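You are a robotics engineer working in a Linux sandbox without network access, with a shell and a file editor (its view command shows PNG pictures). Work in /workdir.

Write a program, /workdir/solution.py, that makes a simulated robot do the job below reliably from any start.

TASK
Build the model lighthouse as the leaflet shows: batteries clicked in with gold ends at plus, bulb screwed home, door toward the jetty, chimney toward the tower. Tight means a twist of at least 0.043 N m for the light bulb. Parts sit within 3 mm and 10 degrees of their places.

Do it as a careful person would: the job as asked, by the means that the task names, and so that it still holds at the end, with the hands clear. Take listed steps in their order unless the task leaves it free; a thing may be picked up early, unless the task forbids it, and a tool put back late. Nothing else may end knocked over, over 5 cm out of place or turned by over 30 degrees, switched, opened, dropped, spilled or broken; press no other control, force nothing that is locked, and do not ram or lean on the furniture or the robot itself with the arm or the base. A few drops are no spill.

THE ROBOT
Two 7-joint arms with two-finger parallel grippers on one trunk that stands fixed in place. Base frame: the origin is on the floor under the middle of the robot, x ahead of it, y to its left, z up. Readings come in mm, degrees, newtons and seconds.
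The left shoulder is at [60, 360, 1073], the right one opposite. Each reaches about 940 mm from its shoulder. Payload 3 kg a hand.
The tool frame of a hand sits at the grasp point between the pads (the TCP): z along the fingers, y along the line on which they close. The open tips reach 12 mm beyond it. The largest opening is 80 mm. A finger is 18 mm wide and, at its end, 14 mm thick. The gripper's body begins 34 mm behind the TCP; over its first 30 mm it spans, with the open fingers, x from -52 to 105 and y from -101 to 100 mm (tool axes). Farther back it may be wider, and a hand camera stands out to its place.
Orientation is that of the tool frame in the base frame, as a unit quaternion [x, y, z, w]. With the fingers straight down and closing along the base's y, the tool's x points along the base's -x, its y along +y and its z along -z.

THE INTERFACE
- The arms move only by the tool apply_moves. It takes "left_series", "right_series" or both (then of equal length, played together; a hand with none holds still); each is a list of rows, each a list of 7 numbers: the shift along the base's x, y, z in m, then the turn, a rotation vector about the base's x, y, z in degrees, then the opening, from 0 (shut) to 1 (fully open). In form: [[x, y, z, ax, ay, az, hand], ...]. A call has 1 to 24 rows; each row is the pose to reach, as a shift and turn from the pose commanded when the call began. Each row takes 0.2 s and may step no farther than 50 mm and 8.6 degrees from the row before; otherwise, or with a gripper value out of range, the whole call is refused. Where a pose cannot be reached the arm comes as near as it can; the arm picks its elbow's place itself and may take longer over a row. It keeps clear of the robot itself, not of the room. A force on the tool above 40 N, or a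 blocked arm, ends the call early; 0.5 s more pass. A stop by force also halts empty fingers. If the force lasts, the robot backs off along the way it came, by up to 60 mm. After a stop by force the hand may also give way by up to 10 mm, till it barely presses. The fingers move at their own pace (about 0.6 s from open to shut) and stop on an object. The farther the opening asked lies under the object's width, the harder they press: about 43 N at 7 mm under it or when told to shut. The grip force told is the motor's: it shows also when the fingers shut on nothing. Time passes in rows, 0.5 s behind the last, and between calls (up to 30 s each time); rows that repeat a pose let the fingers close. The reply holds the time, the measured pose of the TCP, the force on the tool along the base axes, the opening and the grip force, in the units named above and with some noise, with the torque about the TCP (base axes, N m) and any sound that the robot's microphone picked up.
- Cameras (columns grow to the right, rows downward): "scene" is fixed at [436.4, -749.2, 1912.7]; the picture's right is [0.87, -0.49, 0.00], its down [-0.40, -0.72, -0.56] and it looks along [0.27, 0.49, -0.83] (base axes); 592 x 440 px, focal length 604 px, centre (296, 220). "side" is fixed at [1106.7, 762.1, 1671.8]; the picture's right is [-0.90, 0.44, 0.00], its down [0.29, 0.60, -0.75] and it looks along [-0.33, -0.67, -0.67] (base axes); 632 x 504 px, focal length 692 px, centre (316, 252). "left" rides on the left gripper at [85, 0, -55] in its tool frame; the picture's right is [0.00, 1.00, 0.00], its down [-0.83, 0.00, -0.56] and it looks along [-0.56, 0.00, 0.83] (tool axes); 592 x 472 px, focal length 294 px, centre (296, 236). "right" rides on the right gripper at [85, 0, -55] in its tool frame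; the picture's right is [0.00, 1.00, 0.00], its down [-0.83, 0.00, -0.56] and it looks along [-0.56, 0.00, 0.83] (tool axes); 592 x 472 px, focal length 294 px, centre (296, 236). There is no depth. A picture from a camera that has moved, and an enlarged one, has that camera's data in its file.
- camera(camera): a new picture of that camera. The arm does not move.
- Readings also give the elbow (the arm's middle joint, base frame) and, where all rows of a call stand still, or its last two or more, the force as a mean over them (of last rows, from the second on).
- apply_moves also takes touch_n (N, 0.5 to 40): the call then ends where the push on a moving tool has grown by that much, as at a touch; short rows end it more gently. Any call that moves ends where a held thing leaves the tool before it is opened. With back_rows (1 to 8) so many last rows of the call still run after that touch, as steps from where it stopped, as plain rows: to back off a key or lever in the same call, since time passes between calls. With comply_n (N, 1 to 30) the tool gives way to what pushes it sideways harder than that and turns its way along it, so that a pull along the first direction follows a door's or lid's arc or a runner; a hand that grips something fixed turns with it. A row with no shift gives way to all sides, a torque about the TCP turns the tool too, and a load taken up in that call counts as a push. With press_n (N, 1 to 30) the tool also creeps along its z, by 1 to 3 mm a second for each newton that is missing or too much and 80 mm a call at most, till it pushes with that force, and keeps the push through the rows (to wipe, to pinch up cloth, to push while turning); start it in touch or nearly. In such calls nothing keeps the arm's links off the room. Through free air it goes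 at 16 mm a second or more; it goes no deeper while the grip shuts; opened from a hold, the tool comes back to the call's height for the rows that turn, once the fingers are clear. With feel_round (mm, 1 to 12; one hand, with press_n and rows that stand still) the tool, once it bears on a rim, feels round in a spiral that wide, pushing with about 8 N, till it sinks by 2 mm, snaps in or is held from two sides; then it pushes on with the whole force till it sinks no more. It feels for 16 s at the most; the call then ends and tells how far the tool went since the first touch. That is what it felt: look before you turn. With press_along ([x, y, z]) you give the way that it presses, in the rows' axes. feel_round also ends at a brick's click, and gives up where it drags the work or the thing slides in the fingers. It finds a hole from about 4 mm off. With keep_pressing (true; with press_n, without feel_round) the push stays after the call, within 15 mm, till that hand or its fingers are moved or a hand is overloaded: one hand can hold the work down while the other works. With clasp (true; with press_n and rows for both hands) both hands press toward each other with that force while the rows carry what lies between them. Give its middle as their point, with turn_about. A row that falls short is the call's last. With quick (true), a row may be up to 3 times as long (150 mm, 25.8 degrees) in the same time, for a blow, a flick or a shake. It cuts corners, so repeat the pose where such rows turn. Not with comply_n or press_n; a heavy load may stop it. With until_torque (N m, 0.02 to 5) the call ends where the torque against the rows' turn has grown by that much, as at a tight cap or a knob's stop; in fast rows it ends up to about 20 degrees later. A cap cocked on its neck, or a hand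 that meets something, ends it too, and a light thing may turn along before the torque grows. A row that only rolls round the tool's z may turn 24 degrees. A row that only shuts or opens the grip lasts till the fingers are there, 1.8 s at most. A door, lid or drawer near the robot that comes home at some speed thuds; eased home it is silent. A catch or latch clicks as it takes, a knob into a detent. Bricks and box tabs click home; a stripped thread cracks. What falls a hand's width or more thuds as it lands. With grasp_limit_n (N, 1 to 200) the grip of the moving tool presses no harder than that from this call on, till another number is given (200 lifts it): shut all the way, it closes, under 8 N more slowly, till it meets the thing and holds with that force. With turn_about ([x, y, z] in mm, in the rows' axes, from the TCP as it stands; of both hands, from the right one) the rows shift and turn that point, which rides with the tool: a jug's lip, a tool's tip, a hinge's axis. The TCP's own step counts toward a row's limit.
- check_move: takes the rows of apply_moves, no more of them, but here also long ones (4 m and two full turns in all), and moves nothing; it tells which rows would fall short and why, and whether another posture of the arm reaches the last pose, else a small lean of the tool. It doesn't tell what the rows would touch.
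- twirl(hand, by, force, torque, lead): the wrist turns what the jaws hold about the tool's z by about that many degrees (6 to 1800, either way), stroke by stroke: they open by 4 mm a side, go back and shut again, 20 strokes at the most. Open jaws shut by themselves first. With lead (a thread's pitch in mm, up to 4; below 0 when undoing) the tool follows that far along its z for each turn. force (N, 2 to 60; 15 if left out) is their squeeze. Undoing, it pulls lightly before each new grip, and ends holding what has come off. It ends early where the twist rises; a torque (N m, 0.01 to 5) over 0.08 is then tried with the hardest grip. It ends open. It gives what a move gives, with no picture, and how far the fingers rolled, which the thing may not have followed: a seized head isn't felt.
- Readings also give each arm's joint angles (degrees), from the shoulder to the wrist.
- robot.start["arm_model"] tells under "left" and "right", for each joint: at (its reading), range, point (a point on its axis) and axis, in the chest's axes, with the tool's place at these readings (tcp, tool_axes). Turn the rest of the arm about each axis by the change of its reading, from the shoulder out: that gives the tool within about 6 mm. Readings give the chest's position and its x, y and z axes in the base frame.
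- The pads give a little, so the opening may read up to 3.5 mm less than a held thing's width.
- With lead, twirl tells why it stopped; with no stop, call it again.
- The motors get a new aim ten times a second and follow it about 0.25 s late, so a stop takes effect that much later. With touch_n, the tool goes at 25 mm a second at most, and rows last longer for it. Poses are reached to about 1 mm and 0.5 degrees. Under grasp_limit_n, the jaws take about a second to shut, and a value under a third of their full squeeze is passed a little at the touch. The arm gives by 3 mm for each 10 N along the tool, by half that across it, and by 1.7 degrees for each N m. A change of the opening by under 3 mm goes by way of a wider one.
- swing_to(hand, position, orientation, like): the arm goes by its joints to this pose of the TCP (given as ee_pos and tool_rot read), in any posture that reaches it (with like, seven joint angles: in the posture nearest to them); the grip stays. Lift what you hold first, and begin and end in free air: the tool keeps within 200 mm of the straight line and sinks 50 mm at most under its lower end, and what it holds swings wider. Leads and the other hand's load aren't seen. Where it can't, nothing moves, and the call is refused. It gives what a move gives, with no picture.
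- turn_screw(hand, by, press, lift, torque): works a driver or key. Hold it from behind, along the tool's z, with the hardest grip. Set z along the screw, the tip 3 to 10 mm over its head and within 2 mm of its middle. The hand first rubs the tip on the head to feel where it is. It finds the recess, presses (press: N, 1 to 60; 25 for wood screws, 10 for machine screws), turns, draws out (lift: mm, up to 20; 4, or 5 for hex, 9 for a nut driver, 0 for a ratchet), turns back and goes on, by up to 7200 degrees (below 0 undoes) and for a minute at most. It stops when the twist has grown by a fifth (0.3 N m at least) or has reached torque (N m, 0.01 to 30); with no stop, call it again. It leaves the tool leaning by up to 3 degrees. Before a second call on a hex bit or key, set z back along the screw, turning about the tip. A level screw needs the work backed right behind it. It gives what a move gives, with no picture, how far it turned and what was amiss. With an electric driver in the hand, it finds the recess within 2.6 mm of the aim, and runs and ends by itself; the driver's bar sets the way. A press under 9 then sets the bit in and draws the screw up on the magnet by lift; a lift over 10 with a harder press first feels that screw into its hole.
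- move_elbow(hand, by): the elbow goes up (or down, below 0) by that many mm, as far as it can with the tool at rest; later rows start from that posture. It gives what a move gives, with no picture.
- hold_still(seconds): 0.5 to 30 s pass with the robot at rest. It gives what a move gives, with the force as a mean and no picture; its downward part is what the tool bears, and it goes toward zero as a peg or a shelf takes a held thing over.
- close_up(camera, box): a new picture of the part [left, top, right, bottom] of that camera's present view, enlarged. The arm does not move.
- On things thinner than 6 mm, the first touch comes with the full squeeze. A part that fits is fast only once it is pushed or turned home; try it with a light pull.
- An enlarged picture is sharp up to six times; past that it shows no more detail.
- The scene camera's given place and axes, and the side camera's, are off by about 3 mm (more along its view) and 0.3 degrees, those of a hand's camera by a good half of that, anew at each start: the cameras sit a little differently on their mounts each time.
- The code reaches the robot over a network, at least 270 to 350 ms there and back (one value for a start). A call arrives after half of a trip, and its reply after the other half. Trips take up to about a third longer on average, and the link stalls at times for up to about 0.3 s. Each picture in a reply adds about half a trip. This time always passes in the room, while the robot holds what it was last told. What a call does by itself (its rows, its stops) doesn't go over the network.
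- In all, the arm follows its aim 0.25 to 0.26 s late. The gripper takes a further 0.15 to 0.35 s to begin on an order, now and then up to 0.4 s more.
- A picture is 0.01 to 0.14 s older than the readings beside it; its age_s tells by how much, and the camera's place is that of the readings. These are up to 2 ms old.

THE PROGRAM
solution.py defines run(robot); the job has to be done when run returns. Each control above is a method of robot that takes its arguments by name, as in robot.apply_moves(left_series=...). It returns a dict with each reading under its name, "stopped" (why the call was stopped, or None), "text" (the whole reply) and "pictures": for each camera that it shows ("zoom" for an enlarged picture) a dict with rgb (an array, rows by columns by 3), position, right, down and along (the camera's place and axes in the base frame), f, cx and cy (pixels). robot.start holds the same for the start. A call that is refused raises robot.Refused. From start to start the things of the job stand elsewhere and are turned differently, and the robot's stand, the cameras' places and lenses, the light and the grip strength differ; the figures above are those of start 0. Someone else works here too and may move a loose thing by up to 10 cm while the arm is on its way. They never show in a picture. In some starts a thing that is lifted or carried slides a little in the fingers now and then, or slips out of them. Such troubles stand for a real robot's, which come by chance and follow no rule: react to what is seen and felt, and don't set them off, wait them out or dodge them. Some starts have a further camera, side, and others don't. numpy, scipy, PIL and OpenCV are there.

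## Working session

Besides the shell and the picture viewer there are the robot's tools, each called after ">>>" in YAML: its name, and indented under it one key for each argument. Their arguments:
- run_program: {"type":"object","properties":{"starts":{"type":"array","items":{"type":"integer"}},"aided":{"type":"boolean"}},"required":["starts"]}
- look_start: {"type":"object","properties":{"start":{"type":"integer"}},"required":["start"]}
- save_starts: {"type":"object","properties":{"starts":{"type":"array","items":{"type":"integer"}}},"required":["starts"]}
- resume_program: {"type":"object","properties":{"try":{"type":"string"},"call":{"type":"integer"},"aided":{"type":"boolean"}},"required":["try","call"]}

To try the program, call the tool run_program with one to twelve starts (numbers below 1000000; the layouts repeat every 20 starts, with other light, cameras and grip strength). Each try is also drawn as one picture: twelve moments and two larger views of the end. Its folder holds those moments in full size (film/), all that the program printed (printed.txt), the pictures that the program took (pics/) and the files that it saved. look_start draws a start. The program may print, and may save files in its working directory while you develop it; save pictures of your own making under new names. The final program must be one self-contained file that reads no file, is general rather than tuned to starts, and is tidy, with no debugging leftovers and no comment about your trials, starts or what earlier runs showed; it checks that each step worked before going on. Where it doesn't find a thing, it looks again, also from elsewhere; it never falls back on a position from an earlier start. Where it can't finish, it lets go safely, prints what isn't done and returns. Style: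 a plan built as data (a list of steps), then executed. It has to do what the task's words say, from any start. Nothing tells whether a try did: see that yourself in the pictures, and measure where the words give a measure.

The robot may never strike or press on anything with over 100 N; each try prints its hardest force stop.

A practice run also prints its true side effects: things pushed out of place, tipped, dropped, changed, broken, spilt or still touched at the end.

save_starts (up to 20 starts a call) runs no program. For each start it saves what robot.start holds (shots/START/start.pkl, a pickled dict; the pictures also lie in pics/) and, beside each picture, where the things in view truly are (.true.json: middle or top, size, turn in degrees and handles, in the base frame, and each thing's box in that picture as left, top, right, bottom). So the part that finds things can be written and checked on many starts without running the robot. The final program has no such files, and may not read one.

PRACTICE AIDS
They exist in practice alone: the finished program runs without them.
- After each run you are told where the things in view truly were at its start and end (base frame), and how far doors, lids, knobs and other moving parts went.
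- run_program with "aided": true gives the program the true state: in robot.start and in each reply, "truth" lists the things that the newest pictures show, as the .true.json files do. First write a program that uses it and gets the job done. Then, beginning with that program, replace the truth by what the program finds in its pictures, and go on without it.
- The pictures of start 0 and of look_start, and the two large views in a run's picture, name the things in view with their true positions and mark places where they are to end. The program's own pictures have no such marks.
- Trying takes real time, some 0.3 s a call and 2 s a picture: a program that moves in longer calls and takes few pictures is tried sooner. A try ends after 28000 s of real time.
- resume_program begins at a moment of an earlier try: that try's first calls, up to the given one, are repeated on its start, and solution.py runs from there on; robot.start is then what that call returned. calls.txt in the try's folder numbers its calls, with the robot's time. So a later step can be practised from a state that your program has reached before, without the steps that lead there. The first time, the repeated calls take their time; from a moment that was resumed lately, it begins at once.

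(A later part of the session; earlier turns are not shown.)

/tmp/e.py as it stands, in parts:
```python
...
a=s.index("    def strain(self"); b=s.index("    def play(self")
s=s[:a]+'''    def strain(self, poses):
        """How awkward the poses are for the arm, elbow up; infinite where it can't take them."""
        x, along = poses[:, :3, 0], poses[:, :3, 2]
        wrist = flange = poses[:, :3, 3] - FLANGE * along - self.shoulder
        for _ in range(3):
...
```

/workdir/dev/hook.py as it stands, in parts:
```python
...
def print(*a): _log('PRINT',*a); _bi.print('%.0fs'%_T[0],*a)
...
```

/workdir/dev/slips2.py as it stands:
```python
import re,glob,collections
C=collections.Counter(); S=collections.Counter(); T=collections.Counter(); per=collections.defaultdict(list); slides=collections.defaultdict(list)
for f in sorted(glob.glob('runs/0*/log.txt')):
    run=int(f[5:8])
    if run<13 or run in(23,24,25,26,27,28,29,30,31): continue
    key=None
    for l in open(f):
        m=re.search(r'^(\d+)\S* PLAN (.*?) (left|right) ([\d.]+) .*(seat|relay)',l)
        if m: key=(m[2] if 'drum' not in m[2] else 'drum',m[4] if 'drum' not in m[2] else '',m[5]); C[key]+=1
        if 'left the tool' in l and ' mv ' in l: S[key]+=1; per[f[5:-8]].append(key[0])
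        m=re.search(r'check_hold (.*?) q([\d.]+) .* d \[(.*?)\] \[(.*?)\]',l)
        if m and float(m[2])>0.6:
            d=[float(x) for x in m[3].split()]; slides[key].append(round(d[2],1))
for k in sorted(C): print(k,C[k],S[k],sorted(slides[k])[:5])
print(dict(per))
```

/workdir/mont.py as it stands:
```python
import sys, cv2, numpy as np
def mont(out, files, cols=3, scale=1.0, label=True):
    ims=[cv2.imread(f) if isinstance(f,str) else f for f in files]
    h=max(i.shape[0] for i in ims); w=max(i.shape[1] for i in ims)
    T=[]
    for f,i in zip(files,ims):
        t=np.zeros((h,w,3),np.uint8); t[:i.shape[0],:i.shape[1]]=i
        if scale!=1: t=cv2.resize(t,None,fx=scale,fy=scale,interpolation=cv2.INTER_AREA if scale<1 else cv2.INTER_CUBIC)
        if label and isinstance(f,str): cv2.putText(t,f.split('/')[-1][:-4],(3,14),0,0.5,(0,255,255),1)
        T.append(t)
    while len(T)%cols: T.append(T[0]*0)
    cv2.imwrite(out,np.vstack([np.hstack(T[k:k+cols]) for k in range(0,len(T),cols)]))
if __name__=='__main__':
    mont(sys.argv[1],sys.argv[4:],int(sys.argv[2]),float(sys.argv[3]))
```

```bash
cd /workdir; sed -i "s/if 'left the tool' in l and ' mv ' in l:/if key and 'left the tool' in l and ' mv ' in l:/" dev/slips2.py; python3 dev/slips2.py
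```

```text
('battery', '14.2', 'relay') 6 0 [0.2, 0.3, 0.7, 0.8, 0.9]
('battery', '14.2', 'seat') 38 6 [-1.5, -0.5, -0.3, -0.1, -0.1]
('battery', '49.8', 'relay') 33 0 [-0.8, -0.3, -0.3, -0.2, -0.2]
('bulb', '18', 'seat') 16 0 [-1.8, -1.2, -1.2, -0.4, -0.4]
('chimney', '14', 'seat') 16 0 [-0.4, -0.1, -0.1, -0.1, -0.0]
('cottage', '56', 'seat') 16 0 [-0.3, 0.0, 0.0, 0.1, 0.1]
('dome', '43.6', 'seat') 16 0 [-0.3, -0.2, -0.1, -0.1, -0.1]
('drum', '', 'seat') 83 1 [-1.6, -1.2, -0.8, -0.5, -0.3]
('gallery', '54', 'seat') 16 0 [-0.1, -0.1, -0.1, -0.0, -0.0]
('gallery', '6', 'relay') 18 3 []
('jetty', '74', 'seat') 16 0 [-1.5, -0.7, -0.1, -0.1, 0.0]
('lantern', '38', 'seat') 17 1 [-0.7, -0.4, -0.1, -0.1, -0.1]
('roof', '58', 'seat') 17 0 [-0.4, -0.3, -0.3, -0.2, -0.2]
{'032_start27': ['battery'], '032_start28': ['gallery'], '032_start29': ['drum'], '032_start30': ['lantern'], '035_start1016': ['gallery'], '035_start2000': ['battery', 'battery', 'gallery'], '035_start2013': ['battery', 'battery', 'battery']}
```

```bash
cd /workdir; ls v | head -50; ls runs/002_start12/pics runs/003_start12/pics 2>/dev/null | head -40; ls pics | head
```

```text
a.png
b.png
c.png
scenes0.png
scenes12.png
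scenes18.png
scenes6.png
```

```bash
cd /workdir; find pics runs/00* -name '*zoom*' | head -20; ls runs/002_start12; ls -R pics | head; python3 - <<'E'
import cv2
im=cv2.imread('/workdir/runs/035_start2013/film/'+sorted(__import__('os').listdir('/workdir/runs/035_start2013/film'))[0]); print(im.shape)
E
ls runs/035_start2013/film
```

```text
calls.txt
film.png
printed.txt
solution.py
pics:
(400, 640, 3)
00_0s.png
01_36s.png
02_99s.png
03_150s.png
04_217s.png
05_322s.png
06_505s.png
07_699s.png
08_869s.png
09_1029s.png
10_1285s.png
11_1477s.png
```

```bash
cd /workdir; python3 - <<'E'
import cv2,numpy as np
im=cv2.imread('start0/pics/000_scene.png'); print(im.shape)
im2=cv2.imread('shots/1018/pics/000_scene.png')
cv2.imwrite('v/a.png',np.hstack([cv2.resize(im2,None,fx=2,fy=2,interpolation=cv2.INTER_CUBIC)]))
E
```

```text
(440, 592, 3)
```

View /workdir/v/a.png

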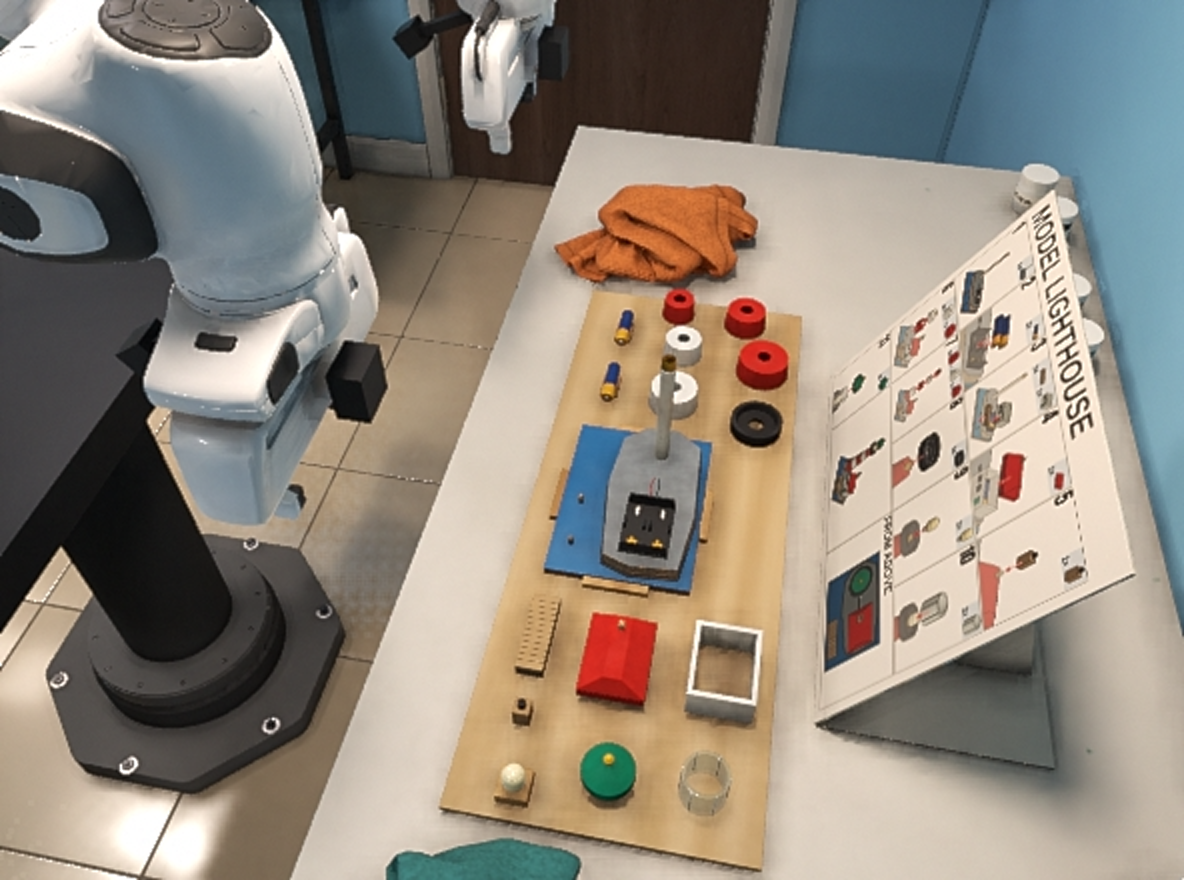

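>>> run_program:
  starts: [3001,3002,3017,3019,3005,3007,3020,3033,3043,3046,3049,3052]
  aided: true

```text
start 3001: the program ran to its end; ended at 1085 s after 441 calls; force stops 0; side effects: none; picture: runs/036_start3001/film.png
truly, at the start (base frame, mm): cottage middle [845.0, -290.0, 764.0], turned -90.0 degrees; cottage roof middle [755.0, -292.0, 768.0], turned -90.0 degrees; chimney middle [687.0, -355.0, 761.0], turned -90.0 degrees; jetty middle [683.0, -280.0, 754.0], turned -90.0 degrees; widest tower drum middle [850.0, 95.0, 760.0], turned -90.0 degrees; wide tower drum middle [760.0, 30.0, 760.0], turned -90.0 degrees; middling tower drum middle [825.0, 170.0, 760.0], turned -90.0 degrees; narrow tower drum middle [760.0, 108.0, 760.0], turned -90.0 degrees; narrowest tower drum middle [747.0, 175.0, 760.0], turned -90.0 degrees; gallery middle [850.0, 8.0, 755.0], turned -90.0 degrees; lantern middle [840.0, -390.0, 765.0], turned -90.0 degrees; lantern dome middle [765.0, -392.0, 766.0], turned -90.0 degrees; battery middle [690.0, 130.0, 756.0], turned -90.0 degrees; battery middle [690.0, 40.0, 756.0], turned -90.0 degrees; light bulb middle [695.0, -415.0, 766.0], turned -90.0 degrees; orange t-shirt middle [717.0, 315.0, 765.0]
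truly, at the end (base frame, mm): cottage middle [759.0, -162.0, 788.0], turned -90.0 degrees; cottage roof middle [760.0, -162.0, 818.0], turned -91.0 degrees; chimney middle [760.0, -144.0, 841.0], turned -91.0 degrees; jetty middle [691.0, -154.0, 763.0], turned -91.0 degrees; widest tower drum middle [761.0, -68.0, 784.0], turned -80.0 degrees; wide tower drum middle [761.0, -68.0, 808.0], turned -81.0 degrees; middling tower drum middle [760.0, -68.0, 832.0], turned -141.0 degrees; narrow tower drum middle [760.0, -68.0, 856.0], turned -171.0 degrees; narrowest tower drum middle [760.0, -68.0, 879.0], turned 160.0 degrees; gallery middle [760.0, -68.0, 899.0], turned -72.0 degrees; lantern middle [760.0, -68.0, 916.0], turned -91.0 degrees; lantern dome middle [759.0, -68.0, 945.0], turned 19.0 degrees; battery middle [772.0, -162.0, 782.0], turned -90.0 degrees; battery middle [748.0, -162.0, 782.0], turned -90.0 degrees; light bulb middle [761.0, -68.0, 909.0], turned 43.0 degrees; teal t-shirt middle [698.0, -555.0, 762.0]
1085s The lighthouse is built.

start 3002: the program ran to its end; ended at 1335 s after 550 calls; force stops 0; side effects: none; picture: runs/036_start3002/film.png
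truly, at the start (base frame, mm): cottage middle [845.0, -290.0, 764.0], turned -90.0 degrees; cottage roof middle [755.0, -292.0, 768.0], turned -90.0 degrees; chimney middle [687.0, -355.0, 761.0], turned -90.0 degrees; jetty middle [683.0, -280.0, 754.0], turned -90.0 degrees; widest tower drum middle [850.0, 95.0, 760.0], turned -90.0 degrees; wide tower drum middle [760.0, 30.0, 760.0], turned -90.0 degrees; middling tower drum middle [825.0, 170.0, 760.0], turned -90.0 degrees; narrow tower drum middle [760.0, 108.0, 760.0], turned -90.0 degrees; narrowest tower drum middle [747.0, 175.0, 760.0], turned -90.0 degrees; gallery middle [850.0, 8.0, 755.0], turned -90.0 degrees; lantern middle [840.0, -390.0, 765.0], turned -90.0 degrees; lantern dome middle [765.0, -392.0, 766.0], turned -90.0 degrees; battery middle [690.0, 130.0, 756.0], turned -90.0 degrees; battery middle [690.0, 40.0, 756.0], turned -90.0 degrees; light bulb middle [695.0, -415.0, 766.0], turned -90.0 degrees; orange t-shirt middle [717.0, 315.0, 765.0]
truly, at the end (base frame, mm): cottage middle [759.0, -163.0, 788.0], turned -90.0 degrees; cottage roof middle [759.0, -162.0, 818.0], turned -90.0 degrees; chimney middle [759.0, -145.0, 841.0], turned -90.0 degrees; jetty middle [690.0, -155.0, 763.0], turned -91.0 degrees; widest tower drum middle [760.0, -69.0, 784.0], turned -80.0 degrees; wide tower drum middle [760.0, -69.0, 808.0], turned -11.0 degrees; middling tower drum middle [760.0, -69.0, 832.0], turned -141.0 degrees; narrow tower drum middle [760.0, -69.0, 856.0], turned -171.0 degrees; narrowest tower drum middle [760.0, -69.0, 879.0], turned 159.0 degrees; gallery middle [760.0, -68.0, 899.0], turned -77.0 degrees; lantern middle [759.0, -69.0, 916.0], turned -20.0 degrees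; lantern dome middle [760.0, -68.0, 945.0], turned 10.0 degrees; battery middle [771.0, -163.0, 782.0], turned -90.0 degrees; battery middle [747.0, -163.0, 782.0], turned -90.0 degrees; light bulb middle [760.0, -69.0, 909.0], turned 43.0 degrees; teal t-shirt middle [698.0, -555.0, 762.0]
290s battery, attempt 1: the right arm stopped: stopped in row 22 (right hand): the held thing left the tool; the commanded pose is now the measured one
426s battery, attempt 2: the left arm stopped: stopped in row 13 (left hand): the held thing left the tool; the commanded pose is now the measured one
1335s The lighthouse is built.

start 3017: the program ran to its end; ended at 90 s after 33 calls; force stops 0; side effects: none; picture: runs/036_start3017/film.png
truly, at the start (base frame, mm): cottage middle [845.0, -290.0, 764.0], turned -90.0 degrees; cottage roof middle [755.0, -292.0, 768.0], turned -90.0 degrees; chimney middle [687.0, -355.0, 761.0], turned -90.0 degrees; jetty middle [683.0, -280.0, 754.0], turned -90.0 degrees; widest tower drum middle [850.0, 95.0, 760.0], turned -90.0 degrees; wide tower drum middle [760.0, 30.0, 760.0], turned -90.0 degrees; middling tower drum middle [825.0, 170.0, 760.0], turned -90.0 degrees; narrow tower drum middle [760.0, 108.0, 760.0], turned -90.0 degrees; narrowest tower drum middle [747.0, 175.0, 760.0], turned -90.0 degrees; gallery middle [850.0, 8.0, 755.0], turned -90.0 degrees; lantern middle [840.0, -390.0, 765.0], turned -90.0 degrees; lantern dome middle [765.0, -392.0, 766.0], turned -90.0 degrees; battery middle [690.0, 130.0, 756.0], turned -90.0 degrees; battery middle [690.0, 40.0, 756.0], turned -90.0 degrees; light bulb middle [695.0, -415.0, 766.0], turned -90.0 degrees; orange t-shirt middle [717.0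, 315.0, 765.0]
truly, at the end (base frame, mm): cottage middle [845.0, -290.0, 764.0], turned -90.0 degrees; cottage roof middle [755.0, -292.0, 768.0], turned -90.0 degrees; chimney middle [687.0, -355.0, 761.0], turned -90.0 degrees; jetty middle [683.0, -280.0, 754.0], turned -90.0 degrees; widest tower drum middle [850.0, 95.0, 760.0], turned -90.0 degrees; wide tower drum middle [760.0, 30.0, 760.0], turned -90.0 degrees; middling tower drum middle [825.0, 170.0, 760.0], turned -90.0 degrees; narrow tower drum middle [760.0, 108.0, 760.0], turned -90.0 degrees; narrowest tower drum middle [747.0, 175.0, 760.0], turned -90.0 degrees; gallery middle [850.0, 8.0, 755.0], turned -90.0 degrees; lantern middle [840.0, -390.0, 765.0], turned -90.0 degrees; lantern dome middle [765.0, -392.0, 766.0], turned -90.0 degrees; battery middle [690.0, 130.0, 756.0], turned -90.0 degrees; battery middle [690.0, 40.0, 756.0], turned -90.0 degrees; light bulb middle [695.0, -415.0, 766.0], turned -90.0 degrees; teal t-shirt middle [698.0, -555.0, 762.0]
78s Stopped: the hands' views of the island don't agree
90s Not done: battery, battery, jetty, cottage, roof, chimney, widest drum, wide drum, middling drum, narrow drum, narrowest drum, gallery, bulb, lantern, dome

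start 3019: the program ran to its end; ended at 1137 s after 453 calls; force stops 0; side effects: none; picture: runs/036_start3019/film.png
truly, at the start (base frame, mm): cottage middle [845.0, -290.0, 764.0], turned -90.0 degrees; cottage roof middle [755.0, -292.0, 768.0], turned -90.0 degrees; chimney middle [687.0, -355.0, 761.0], turned -90.0 degrees; jetty middle [683.0, -280.0, 754.0], turned -90.0 degrees; widest tower drum middle [850.0, 95.0, 760.0], turned -90.0 degrees; wide tower drum middle [760.0, 30.0, 760.0], turned -90.0 degrees; middling tower drum middle [825.0, 170.0, 760.0], turned -90.0 degrees; narrow tower drum middle [760.0, 108.0, 760.0], turned -90.0 degrees; narrowest tower drum middle [747.0, 175.0, 760.0], turned -90.0 degrees; gallery middle [850.0, 8.0, 755.0], turned -90.0 degrees; lantern middle [840.0, -390.0, 765.0], turned -90.0 degrees; lantern dome middle [765.0, -392.0, 766.0], turned -90.0 degrees; battery middle [690.0, 130.0, 756.0], turned -90.0 degrees; battery middle [690.0, 40.0, 756.0], turned -90.0 degrees; light bulb middle [695.0, -415.0, 766.0], turned -90.0 degrees; orange t-shirt middle [717.0, 315.0, 765.0]
truly, at the end (base frame, mm): cottage middle [759.0, -163.0, 788.0], turned -90.0 degrees; cottage roof middle [760.0, -164.0, 818.0], turned -91.0 degrees; chimney middle [760.0, -146.0, 841.0], turned -91.0 degrees; jetty middle [690.0, -155.0, 763.0], turned -91.0 degrees; widest tower drum middle [761.0, -69.0, 784.0], turned -78.0 degrees; wide tower drum middle [760.0, -68.0, 808.0], turned -81.0 degrees; middling tower drum middle [761.0, -69.0, 832.0], turned -141.0 degrees; narrow tower drum middle [761.0, -69.0, 856.0], turned -171.0 degrees; narrowest tower drum middle [761.0, -68.0,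 879.0], turned 159.0 degrees; gallery middle [761.0, -69.0, 899.0], turned -53.0 degrees; lantern middle [760.0, -68.0, 916.0], turned -20.0 degrees; lantern dome middle [760.0, -69.0, 945.0], turned 10.0 degrees; battery middle [772.0, -163.0, 782.0], turned -88.0 degrees; battery middle [748.0, -163.0, 782.0], turned -91.0 degrees; light bulb middle [761.0, -69.0, 909.0], turned 43.0 degrees; teal t-shirt middle [698.0, -555.0, 762.0]
741s gallery, attempt 1: the left arm stopped: stopped in row 7 (left hand): the held thing left the tool; the commanded pose is now the measured one
1136s The lighthouse is built.

start 3005: the program ran to its end; ended at 1276 s after 513 calls; force stops 0; side effects: none; picture: runs/036_start3005/film.png
truly, at the start (base frame, mm): cottage middle [845.0, -290.0, 764.0], turned -90.0 degrees; cottage roof middle [755.0, -292.0, 768.0], turned -90.0 degrees; chimney middle [687.0, -355.0, 761.0], turned -90.0 degrees; jetty middle [683.0, -280.0, 754.0], turned -90.0 degrees; widest tower drum middle [850.0, 95.0, 760.0], turned -90.0 degrees; wide tower drum middle [760.0, 30.0, 760.0], turned -90.0 degrees; middling tower drum middle [825.0, 170.0, 760.0], turned -90.0 degrees; narrow tower drum middle [760.0, 108.0, 760.0], turned -90.0 degrees; narrowest tower drum middle [747.0, 175.0, 760.0], turned -90.0 degrees; gallery middle [850.0, 8.0, 755.0], turned -90.0 degrees; lantern middle [840.0, -390.0, 765.0], turned -90.0 degrees; lantern dome middle [765.0, -392.0, 766.0], turned -90.0 degrees; battery middle [690.0, 130.0, 756.0], turned -90.0 degrees; battery middle [690.0, 40.0, 756.0], turned -90.0 degrees; light bulb middle [695.0, -415.0, 766.0], turned -90.0 degrees; orange t-shirt middle [717.0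, 315.0, 765.0]
truly, at the end (base frame, mm): cottage middle [759.0, -162.0, 788.0], turned -91.0 degrees; cottage roof middle [759.0, -161.0, 818.0], turned -91.0 degrees; chimney middle [760.0, -143.0, 841.0], turned -91.0 degrees; jetty middle [691.0, -155.0, 763.0], turned -91.0 degrees; widest tower drum middle [761.0, -69.0, 784.0], turned -80.0 degrees; wide tower drum middle [761.0, -68.0, 808.0], turned -81.0 degrees; middling tower drum middle [761.0, -69.0, 832.0], turned -131.0 degrees; narrow tower drum middle [761.0, -69.0, 856.0], turned -171.0 degrees; narrowest tower drum middle [761.0, -68.0, 879.0], turned 170.0 degrees; gallery middle [761.0, -68.0, 899.0], turned -75.0 degrees; lantern middle [760.0, -69.0, 916.0], turned -93.0 degrees; lantern dome middle [760.0, -68.0, 945.0], turned 9.0 degrees; battery middle [772.0, -163.0, 782.0], turned -91.0 degrees; battery middle [748.0, -163.0, 782.0], turned -91.0 degrees; light bulb middle [761.0, -69.0, 909.0], turned 42.0 degrees; teal t-shirt middle [698.0, -555.0, 762.0]
382s cottage, attempt 1: it isn't where it should be
1276s The lighthouse is built.

start 3007: the program ran to its end; ended at 1049 s after 412 calls; force stops 0; side effects: none; picture: runs/036_start3007/film.png
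truly, at the start (base frame, mm): cottage middle [845.0, -290.0, 764.0], turned -90.0 degrees; cottage roof middle [755.0, -292.0, 768.0], turned -90.0 degrees; chimney middle [687.0, -355.0, 761.0], turned -90.0 degrees; jetty middle [683.0, -280.0, 754.0], turned -90.0 degrees; widest tower drum middle [850.0, 95.0, 760.0], turned -90.0 degrees; wide tower drum middle [760.0, 30.0, 760.0], turned -90.0 degrees; middling tower drum middle [825.0, 170.0, 760.0], turned -90.0 degrees; narrow tower drum middle [760.0, 108.0, 760.0], turned -90.0 degrees; narrowest tower drum middle [747.0, 175.0, 760.0], turned -90.0 degrees; gallery middle [850.0, 8.0, 755.0], turned -90.0 degrees; lantern middle [840.0, -390.0, 765.0], turned -90.0 degrees; lantern dome middle [765.0, -392.0, 766.0], turned -90.0 degrees; battery middle [690.0, 130.0, 756.0], turned -90.0 degrees; battery middle [690.0, 40.0, 756.0], turned -90.0 degrees; light bulb middle [695.0, -415.0, 766.0], turned -90.0 degrees; orange t-shirt middle [717.0, 315.0, 765.0]
truly, at the end (base frame, mm): cottage middle [759.0, -163.0, 788.0], turned -91.0 degrees; cottage roof middle [760.0, -163.0, 818.0], turned -91.0 degrees; chimney middle [760.0, -145.0, 841.0], turned -91.0 degrees; jetty middle [691.0, -155.0, 763.0], turned -91.0 degrees; widest tower drum middle [761.0, -68.0, 784.0], turned -81.0 degrees; wide tower drum middle [760.0, -68.0, 808.0], turned -80.0 degrees; middling tower drum middle [760.0, -68.0, 832.0], turned -140.0 degrees; narrow tower drum middle [760.0, -69.0, 856.0], turned -172.0 degrees; narrowest tower drum middle [760.0, -69.0, 879.0], turned 159.0 degrees; gallery middle [760.0, -69.0, 899.0], turned -75.0 degrees; lantern middle [760.0, -68.0, 916.0], turned -90.0 degrees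; lantern dome middle [760.0, -68.0, 945.0], turned 10.0 degrees; battery middle [771.0, -163.0, 782.0], turned -91.0 degrees; battery middle [747.0, -163.0, 782.0], turned -91.0 degrees; light bulb middle [760.0, -69.0, 909.0], turned 42.0 degrees; teal t-shirt middle [698.0, -555.0, 762.0]
1048s The lighthouse is built.

start 3020: the program ran to its end; ended at 1142 s after 448 calls; force stops 0; side effects: none; picture: runs/036_start3020/film.png
truly, at the start (base frame, mm): cottage middle [845.0, -290.0, 764.0], turned -90.0 degrees; cottage roof middle [755.0, -292.0, 768.0], turned -90.0 degrees; chimney middle [687.0, -355.0, 761.0], turned -90.0 degrees; jetty middle [683.0, -280.0, 754.0], turned -90.0 degrees; widest tower drum middle [850.0, 95.0, 760.0], turned -90.0 degrees; wide tower drum middle [760.0, 30.0, 760.0], turned -90.0 degrees; middling tower drum middle [825.0, 170.0, 760.0], turned -90.0 degrees; narrow tower drum middle [760.0, 108.0, 760.0], turned -90.0 degrees; narrowest tower drum middle [747.0, 175.0, 760.0], turned -90.0 degrees; gallery middle [850.0, 8.0, 755.0], turned -90.0 degrees; lantern middle [840.0, -390.0, 765.0], turned -90.0 degrees; lantern dome middle [765.0, -392.0, 766.0], turned -90.0 degrees; battery middle [690.0, 130.0, 756.0], turned -90.0 degrees; battery middle [690.0, 40.0, 756.0], turned -90.0 degrees; light bulb middle [695.0, -415.0, 766.0], turned -90.0 degrees; orange t-shirt middle [717.0, 315.0, 765.0]
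truly, at the end (base frame, mm): cottage middle [760.0, -162.0, 788.0], turned -91.0 degrees; cottage roof middle [760.0, -162.0, 818.0], turned -90.0 degrees; chimney middle [761.0, -144.0, 841.0], turned -90.0 degrees; jetty middle [691.0, -154.0, 763.0], turned -90.0 degrees; widest tower drum middle [760.0, -69.0, 784.0], turned -80.0 degrees; wide tower drum middle [761.0, -69.0, 808.0], turned -80.0 degrees; middling tower drum middle [761.0, -69.0, 832.0], turned -141.0 degrees; narrow tower drum middle [760.0, -69.0, 856.0], turned -171.0 degrees; narrowest tower drum middle [760.0, -68.0, 879.0], turned 159.0 degrees; gallery middle [761.0, -69.0, 899.0], turned -77.0 degrees; lantern middle [760.0, -68.0, 916.0], turned -20.0 degrees; lantern dome middle [759.0, -68.0, 945.0], turned 10.0 degrees; battery middle [772.0, -163.0, 782.0], turned -90.0 degrees; battery middle [748.0, -163.0, 782.0], turned -91.0 degrees; light bulb middle [761.0, -69.0, 909.0], turned 43.0 degrees; teal t-shirt middle [698.0, -555.0, 762.0]
358s cottage, attempt 1: it isn't where it should be
1142s The lighthouse is built.

start 3033: the program ran to its end; ended at 1571 s after 630 calls; force stops 0; side effects: none; picture: runs/036_start3033/film.png
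truly, at the start (base frame, mm): cottage middle [845.0, -290.0, 764.0], turned -90.0 degrees; cottage roof middle [755.0, -292.0, 768.0], turned -90.0 degrees; chimney middle [687.0, -355.0, 761.0], turned -90.0 degrees; jetty middle [683.0, -280.0, 754.0], turned -90.0 degrees; widest tower drum middle [850.0, 95.0, 760.0], turned -90.0 degrees; wide tower drum middle [760.0, 30.0, 760.0], turned -90.0 degrees; middling tower drum middle [825.0, 170.0, 760.0], turned -90.0 degrees; narrow tower drum middle [760.0, 108.0, 760.0], turned -90.0 degrees; narrowest tower drum middle [747.0, 175.0, 760.0], turned -90.0 degrees; gallery middle [850.0, 8.0, 755.0], turned -90.0 degrees; lantern middle [840.0, -390.0, 765.0], turned -90.0 degrees; lantern dome middle [765.0, -392.0, 766.0], turned -90.0 degrees; battery middle [690.0, 130.0, 756.0], turned -90.0 degrees; battery middle [690.0, 40.0, 756.0], turned -90.0 degrees; light bulb middle [695.0, -415.0, 766.0], turned -90.0 degrees; orange t-shirt middle [717.0, 315.0, 765.0]
truly, at the end (base frame, mm): cottage middle [760.0, -163.0, 788.0], turned -91.0 degrees; cottage roof middle [759.0, -162.0, 818.0], turned -90.0 degrees; chimney middle [759.0, -145.0, 841.0], turned -90.0 degrees; jetty middle [691.0, -154.0, 763.0], turned -91.0 degrees; widest tower drum middle [760.0, -68.0, 784.0], turned -80.0 degrees; wide tower drum middle [761.0, -68.0, 808.0], turned -70.0 degrees; middling tower drum middle [760.0, -68.0, 832.0], turned -142.0 degrees; narrow tower drum middle [761.0, -68.0, 856.0], turned -172.0 degrees; narrowest tower drum middle [761.0, -68.0, 879.0], turned 160.0 degrees; gallery middle [760.0, -69.0, 899.0], turned -54.0 degrees; lantern middle [760.0, -67.0, 916.0], turned -90.0 degrees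; lantern dome middle [759.0, -67.0, 945.0], turned 10.0 degrees; battery middle [748.0, -162.0, 782.0], turned -91.0 degrees; battery middle [772.0, -163.0, 782.0], turned -90.0 degrees; light bulb middle [760.0, -68.0, 909.0], turned 42.0 degrees; teal t-shirt middle [698.0, -555.0, 762.0]
234s battery, attempt 1: the right arm stopped: stopped in row 9 (right hand): the held thing left the tool; the commanded pose is now the measured one
457s battery, attempt 1: the right arm stopped: stopped in row 11 (right hand): the held thing left the tool; the commanded pose is now the measured one
593s battery, attempt 2: the right arm stopped: stopped in row 11 (right hand): the held thing left the tool; the commanded pose is now the measured one
1571s The lighthouse is built.

start 3043: the program ran to its end; ended at 1156 s after 473 calls; force stops 0; side effects: none; picture: runs/036_start3043/film.png
truly, at the start (base frame, mm): cottage middle [845.0, -290.0, 764.0], turned -90.0 degrees; cottage roof middle [755.0, -292.0, 768.0], turned -90.0 degrees; chimney middle [687.0, -355.0, 761.0], turned -90.0 degrees; jetty middle [683.0, -280.0, 754.0], turned -90.0 degrees; widest tower drum middle [850.0, 95.0, 760.0], turned -90.0 degrees; wide tower drum middle [760.0, 30.0, 760.0], turned -90.0 degrees; middling tower drum middle [825.0, 170.0, 760.0], turned -90.0 degrees; narrow tower drum middle [760.0, 108.0, 760.0], turned -90.0 degrees; narrowest tower drum middle [747.0, 175.0, 760.0], turned -90.0 degrees; gallery middle [850.0, 8.0, 755.0], turned -90.0 degrees; lantern middle [840.0, -390.0, 765.0], turned -90.0 degrees; lantern dome middle [765.0, -392.0, 766.0], turned -90.0 degrees; battery middle [690.0, 130.0, 756.0], turned -90.0 degrees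; battery middle [690.0, 40.0, 756.0], turned -90.0 degrees; light bulb middle [695.0, -415.0, 766.0], turned -90.0 degrees; orange t-shirt middle [717.0, 315.0, 765.0]
truly, at the end (base frame, mm): cottage middle [759.0, -162.0, 788.0], turned -90.0 degrees; cottage roof middle [759.0, -162.0, 818.0], turned -90.0 degrees; chimney middle [759.0, -145.0, 841.0], turned -90.0 degrees; jetty middle [690.0, -155.0, 763.0], turned -90.0 degrees; widest tower drum middle [759.0, -68.0, 784.0], turned -78.0 degrees; wide tower drum middle [759.0, -68.0, 808.0], turned -70.0 degrees; middling tower drum middle [760.0, -69.0, 832.0], turned -76.0 degrees; narrow tower drum middle [759.0, -68.0, 856.0], turned -160.0 degrees; narrowest tower drum middle [759.0, -68.0, 879.0], turned 159.0 degrees; gallery middle [759.0, -69.0, 899.0], turned -47.0 degrees; lantern middle [760.0, -68.0, 916.0], turned -19.0 degrees; lantern dome middle [759.0, -68.0, 945.0], turned 10.0 degrees; battery middle [771.0, -162.0, 782.0], turned -89.0 degrees; battery middle [748.0, -162.0, 782.0], turned -90.0 degrees; light bulb middle [759.0, -68.0, 909.0], turned 42.0 degrees; teal t-shirt middle [698.0, -555.0, 762.0]
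599s middling drum, attempt 1: it isn't where it should be
1156s The lighthouse is built.

start 3046: the program ran to its end; ended at 1133 s after 451 calls; force stops 0; side effects: none; picture: runs/036_start3046/film.png
truly, at the start (base frame, mm): cottage middle [845.0, -290.0, 764.0], turned -90.0 degrees; cottage roof middle [755.0, -292.0, 768.0], turned -90.0 degrees; chimney middle [687.0, -355.0, 761.0], turned -90.0 degrees; jetty middle [683.0, -280.0, 754.0], turned -90.0 degrees; widest tower drum middle [850.0, 95.0, 760.0], turned -90.0 degrees; wide tower drum middle [760.0, 30.0, 760.0], turned -90.0 degrees; middling tower drum middle [825.0, 170.0, 760.0], turned -90.0 degrees; narrow tower drum middle [760.0, 108.0, 760.0], turned -90.0 degrees; narrowest tower drum middle [747.0, 175.0, 760.0], turned -90.0 degrees; gallery middle [850.0, 8.0, 755.0], turned -90.0 degrees; lantern middle [840.0, -390.0, 765.0], turned -90.0 degrees; lantern dome middle [765.0, -392.0, 766.0], turned -90.0 degrees; battery middle [690.0, 130.0, 756.0], turned -90.0 degrees; battery middle [690.0, 40.0, 756.0], turned -90.0 degrees; light bulb middle [695.0, -415.0, 766.0], turned -90.0 degrees; orange t-shirt middle [717.0, 315.0, 765.0]
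truly, at the end (base frame, mm): cottage middle [760.0, -162.0, 788.0], turned -90.0 degrees; cottage roof middle [760.0, -162.0, 818.0], turned -90.0 degrees; chimney middle [760.0, -144.0, 841.0], turned -91.0 degrees; jetty middle [690.0, -155.0, 763.0], turned -90.0 degrees; widest tower drum middle [760.0, -69.0, 784.0], turned -79.0 degrees; wide tower drum middle [761.0, -69.0, 808.0], turned -81.0 degrees; middling tower drum middle [761.0, -68.0, 832.0], turned -141.0 degrees; narrow tower drum middle [761.0, -68.0, 856.0], turned -171.0 degrees; narrowest tower drum middle [760.0, -69.0, 879.0], turned 159.0 degrees; gallery middle [760.0, -69.0, 899.0], turned -77.0 degrees; lantern middle [760.0, -68.0, 916.0], turned -20.0 degrees; lantern dome middle [760.0, -68.0, 945.0], turned 10.0 degrees; battery middle [772.0, -163.0, 782.0], turned -90.0 degrees; battery middle [748.0, -163.0, 782.0], turned -90.0 degrees; light bulb middle [760.0, -69.0, 909.0], turned 42.0 degrees; teal t-shirt middle [698.0, -555.0, 762.0]
395s cottage, attempt 1: it doesn't sit right in its seat
1132s The lighthouse is built.

start 3049: the program ran to its end; ended at 1397 s after 567 calls; force stops 0; side effects: none; picture: runs/036_start3049/film.png
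truly, at the start (base frame, mm): cottage middle [845.0, -290.0, 764.0], turned -90.0 degrees; cottage roof middle [755.0, -292.0, 768.0], turned -90.0 degrees; chimney middle [687.0, -355.0, 761.0], turned -90.0 degrees; jetty middle [683.0, -280.0, 754.0], turned -90.0 degrees; widest tower drum middle [850.0, 95.0, 760.0], turned -90.0 degrees; wide tower drum middle [760.0, 30.0, 760.0], turned -90.0 degrees; middling tower drum middle [825.0, 170.0, 760.0], turned -90.0 degrees; narrow tower drum middle [760.0, 108.0, 760.0], turned -90.0 degrees; narrowest tower drum middle [747.0, 175.0, 760.0], turned -90.0 degrees; gallery middle [850.0, 8.0, 755.0], turned -90.0 degrees; lantern middle [840.0, -390.0, 765.0], turned -90.0 degrees; lantern dome middle [765.0, -392.0, 766.0], turned -90.0 degrees; battery middle [690.0, 130.0, 756.0], turned -90.0 degrees; battery middle [690.0, 40.0, 756.0], turned -90.0 degrees; light bulb middle [695.0, -415.0, 766.0], turned -90.0 degrees; orange t-shirt middle [717.0, 315.0, 765.0]
truly, at the end (base frame, mm): cottage middle [760.0, -162.0, 788.0], turned -91.0 degrees; cottage roof middle [760.0, -161.0, 818.0], turned -91.0 degrees; chimney middle [761.0, -143.0, 841.0], turned -90.0 degrees; jetty middle [691.0, -155.0, 763.0], turned -91.0 degrees; widest tower drum middle [761.0, -68.0, 784.0], turned -69.0 degrees; wide tower drum middle [761.0, -68.0, 808.0], turned -71.0 degrees; middling tower drum middle [761.0, -69.0, 832.0], turned -142.0 degrees; narrow tower drum middle [761.0, -68.0, 856.0], turned -170.0 degrees; narrowest tower drum middle [760.0, -69.0, 879.0], turned 160.0 degrees; gallery middle [760.0, -69.0, 899.0], turned -101.0 degrees; lantern middle [760.0, -68.0, 916.0], turned -90.0 degrees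; lantern dome middle [760.0, -68.0, 945.0], turned 10.0 degrees; battery middle [747.0, -163.0, 782.0], turned -91.0 degrees; battery middle [771.0, -163.0, 782.0], turned -92.0 degrees; light bulb middle [760.0, -69.0, 909.0], turned 42.0 degrees; teal t-shirt middle [698.0, -555.0, 762.0]
232s battery, attempt 1: the right arm stopped: stopped in row 12 (right hand): the held thing left the tool; the commanded pose is now the measured one
684s widest drum, attempt 1: the left arm stopped: stopped in row 10 (left hand): the held thing left the tool; the commanded pose is now the measured one
990s gallery, attempt 1: it isn't where it should be
1397s The lighthouse is built.

start 3052: the program ran to its end; ended at 1098 s after 441 calls; force stops 0; side effects: none; picture: runs/036_start3052/film.png
truly, at the start (base frame, mm): cottage middle [845.0, -290.0, 764.0], turned -90.0 degrees; cottage roof middle [755.0, -292.0, 768.0], turned -90.0 degrees; chimney middle [687.0, -355.0, 761.0], turned -90.0 degrees; jetty middle [683.0, -280.0, 754.0], turned -90.0 degrees; widest tower drum middle [850.0, 95.0, 760.0], turned -90.0 degrees; wide tower drum middle [760.0, 30.0, 760.0], turned -90.0 degrees; middling tower drum middle [825.0, 170.0, 760.0], turned -90.0 degrees; narrow tower drum middle [760.0, 108.0, 760.0], turned -90.0 degrees; narrowest tower drum middle [747.0, 175.0, 760.0], turned -90.0 degrees; gallery middle [850.0, 8.0, 755.0], turned -90.0 degrees; lantern middle [840.0, -390.0, 765.0], turned -90.0 degrees; lantern dome middle [765.0, -392.0, 766.0], turned -90.0 degrees; battery middle [690.0, 130.0, 756.0], turned -90.0 degrees; battery middle [690.0, 40.0, 756.0], turned -90.0 degrees; light bulb middle [695.0, -415.0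, 766.0], turned -90.0 degrees; orange t-shirt middle [717.0, 315.0, 765.0]
truly, at the end (base frame, mm): cottage middle [760.0, -161.0, 788.0], turned -90.0 degrees; cottage roof middle [760.0, -162.0, 818.0], turned -90.0 degrees; chimney middle [761.0, -144.0, 841.0], turned -89.0 degrees; jetty middle [691.0, -155.0, 763.0], turned -90.0 degrees; widest tower drum middle [760.0, -67.0, 784.0], turned -78.0 degrees; wide tower drum middle [760.0, -67.0, 808.0], turned -69.0 degrees; middling tower drum middle [760.0, -67.0, 832.0], turned -140.0 degrees; narrow tower drum middle [760.0, -67.0, 856.0], turned -170.0 degrees; narrowest tower drum middle [761.0, -68.0, 879.0], turned 144.0 degrees; gallery middle [760.0, -67.0, 899.0], turned -65.0 degrees; lantern middle [760.0, -68.0, 916.0], turned -90.0 degrees; lantern dome middle [760.0, -67.0, 945.0], turned 10.0 degrees; battery middle [772.0, -162.0, 782.0], turned -89.0 degrees; battery middle [748.0, -162.0, 782.0], turned -90.0 degrees; light bulb middle [760.0, -68.0, 909.0], turned 46.0 degrees; teal t-shirt middle [698.0, -555.0, 762.0]
1098s The lighthouse is built.
```

```bash
cd /workdir; cut -c1-200 runs/036_start3017/log.txt | grep -v TRUE | head -50; python3 - <<'E'
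import cv2,glob,os
from mont import mont
P=sorted(glob.glob('runs/036_start3017/pics/*.png'))
print([os.path.basename(p) for p in P])
ims=[cv2.resize(cv2.imread(p),(592,472)) for p in P if 'scene' not in p and 'side' not in p]+[cv2.resize(cv2.imread('runs/036_start3017/o001.jpg'),(592,472))]
mont('v/a.png',ims,5,0.55)
E
```

```text
0/0     mv r __init__<__init__<__init__<run [ 342.4 -670.5 1002.7    0.     0.    -0. ] F [0.1, -0.1, -0.1] w 80.0 J [-48, -17, 1, 148, 0, 49, -48]
0/0     mv l __init__<__init__<__init__<run [ 564.   243.9 1018.6    0.     0.    -0. ] F [0.0, -0.5, -0.4] w 79.8 J [9, -2, 4, 129, 0, 53, 13]
4/1     mv l move<park [ 449.2  450.1 1052.4  -90.1    0.1   -0.2] F [0.0, -0.4, 0.6] w 79.8 J [6, -26, -18, 147, -9, 58, -96]
9/2     mv r move<travel [ 658.  -256.3 1035.9  158.3    0.1   17.8] F [-0.2, -0.3, 0.8] w 80.0 J [-11, 6, 23, 121, -19, 40, -134]
11/3     mv r move<travel [ 699.9 -200.5 1040.5  179.9    0.1   20.1] F [1.5, -0.3, -0.4] w 80.0 J [-14, 14, 30, 113, -20, 37, -151]
11/5   LOC 1 find_island island q0.61 c1.00 [ 736.3 -118.   744.3] d [ 0.8  1.4 -5.7] [-0.   0.   1.8] 0.8s
19/6     mv r move<park [ 451.7 -449.4 1053.4   90.    -0.2   -0.4] F [-0.9, 0.7, 0.0] w 80.0 J [-26, -25, 12, 147, 6, 58, -108]
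24/7     mv l move<travel [ 623.7    7.   960.1 -199.7   -0.4   30.8] F [0.1, 0.7, 0.0] w 79.8 J [26, 20, 4, 120, -34, 12, -138]
26/8     mv l move<travel [ 648.5  -55.4  942.6 -215.    -0.2   35.3] F [0.3, -0.6, 0.3] w 79.8 J [20, 30, 13, 110, -34, 6, -153]
29/10     mv l move<travel [ 703.4  -94.3  972.6 -215.4    0.1   11.7] F [-0.8, 0.5, -0.1] w 79.8 J [18, 46, 25, 71, -21, 55, -170]
34/12     mv l move<travel [ 704.2  -96.   971.9 -125.3   11.9    0. ] F [0.5, 0.3, 0.2] w 79.8 J [29, 44, 9, 71, -8, 53, -86]
40/14     mv l move<travel [703.1 -94.7 972.1 -35.3  -0.2 -11.8] F [1.3, -0.5, -0.2] w 79.8 J [39, 44, -5, 72, 4, 53, -2]
44/16     mv l move<travel [704.3 -95.3 972.2  44.9 -11.8  -2.1] F [0.1, -0.1, -0.2] w 79.8 J [48, 45, -20, 71, 17, 54, 72]
50/18     mv l move<park [ 514.7  313.2 1035.5  -56.6   -3.    -0.7] F [-0.4, 0.1, -0.4] w 79.8 J [26, -13, -21, 137, -2, 57, -49]
53/19     mv l move<park [ 449.5  448.8 1052.4  -90.2    0.2   -0.3] F [0.7, -0.5, -0.2] w 79.8 J [23, -30, -34, 146, -18, 60, -88]
55/20     mv l untwist<park<travel<calibrate [ 449.8  449.9 1052.3  -89.9   -0.     0. ] F [-0.5, 0.9, 0.1] w 79.8 J [-6, -25, -7, 147, -4, 58, -100]
60/21     mv r move<travel [ 632.9 -155.2  941.8  199.7    0.    35. ] F [0.0, -0.3, -0.7] w 80.0 J [-11, 18, 23, 129, -67, 0, -124]
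63/23     mv r move<travel [ 699.6 -130.6  973.   199.6   -0.2   12.4] F [-0.6, -0.3, -0.4] w 80.0 J [-22, 32, 46, 104, -32, 44, -160]
68/25     mv r move<travel [ 698.2 -131.1  971.7  109.7  -12.2   -0.2] F [0.4, -0.2, 1.2] w 80.0 J [-8, 26, 30, 106, -19, 41, -78]
74/27     mv r move<travel [ 698.9 -132.2  970.8   19.7    0.   -11.9] F [0.2, -0.8, 0.1] w 80.0 J [6, 24, 15, 106, -9, 40, 6]
78/29     mv r move<travel [ 699.6 -129.6  972.1  -60.5   11.7   -2.1] F [0.3, 0.0, 0.7] w 80.0 J [18, 23, 2, 106, -1, 40, 81]
78/30 PRINT Stopped: the hands' views of the island don't agree
82/31     mv r lift<free_hands [ 699.4 -131.  1002.2  -60.5   11.7   -2.1] F [-0.4, -0.4, -0.6] w 80.0 J [18, 21, 2, 104, -1, 43, 81]
87/32     mv r move<park [ 481.8 -409.9 1048.8   71.2    1.7   -0.2] F [0.3, 1.6, -0.3] w 80.0 J [-3, -19, -4, 142, -1, 58, -77]
90/33     mv r move<park [ 450.7 -451.  1053.5   90.2    0.2   -0.1] F [-0.1, 0.4, -0.4] w 80.0 J [-3, -25, -10, 146, -5, 58, -99]
90/33 PRINT Not done: battery, battery, jetty, cottage, roof, chimney, widest drum, wide drum, middling drum, narrow drum, narrowest drum, gallery, bulb, lantern, dome
90/33 cpu 5
['000_left.png', '000_right.png', '000_scene.png', '000_side.png', '005_right.png', '006_zoom.png', '012_zoom.png', '015_zoom.png', '018_zoom.png', '021_zoom.png', '023_zoom.png', '031_zoom.png', '033_zoom.png', '036_zoom.png', '039_zoom.png', '041_zoom.png']
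```

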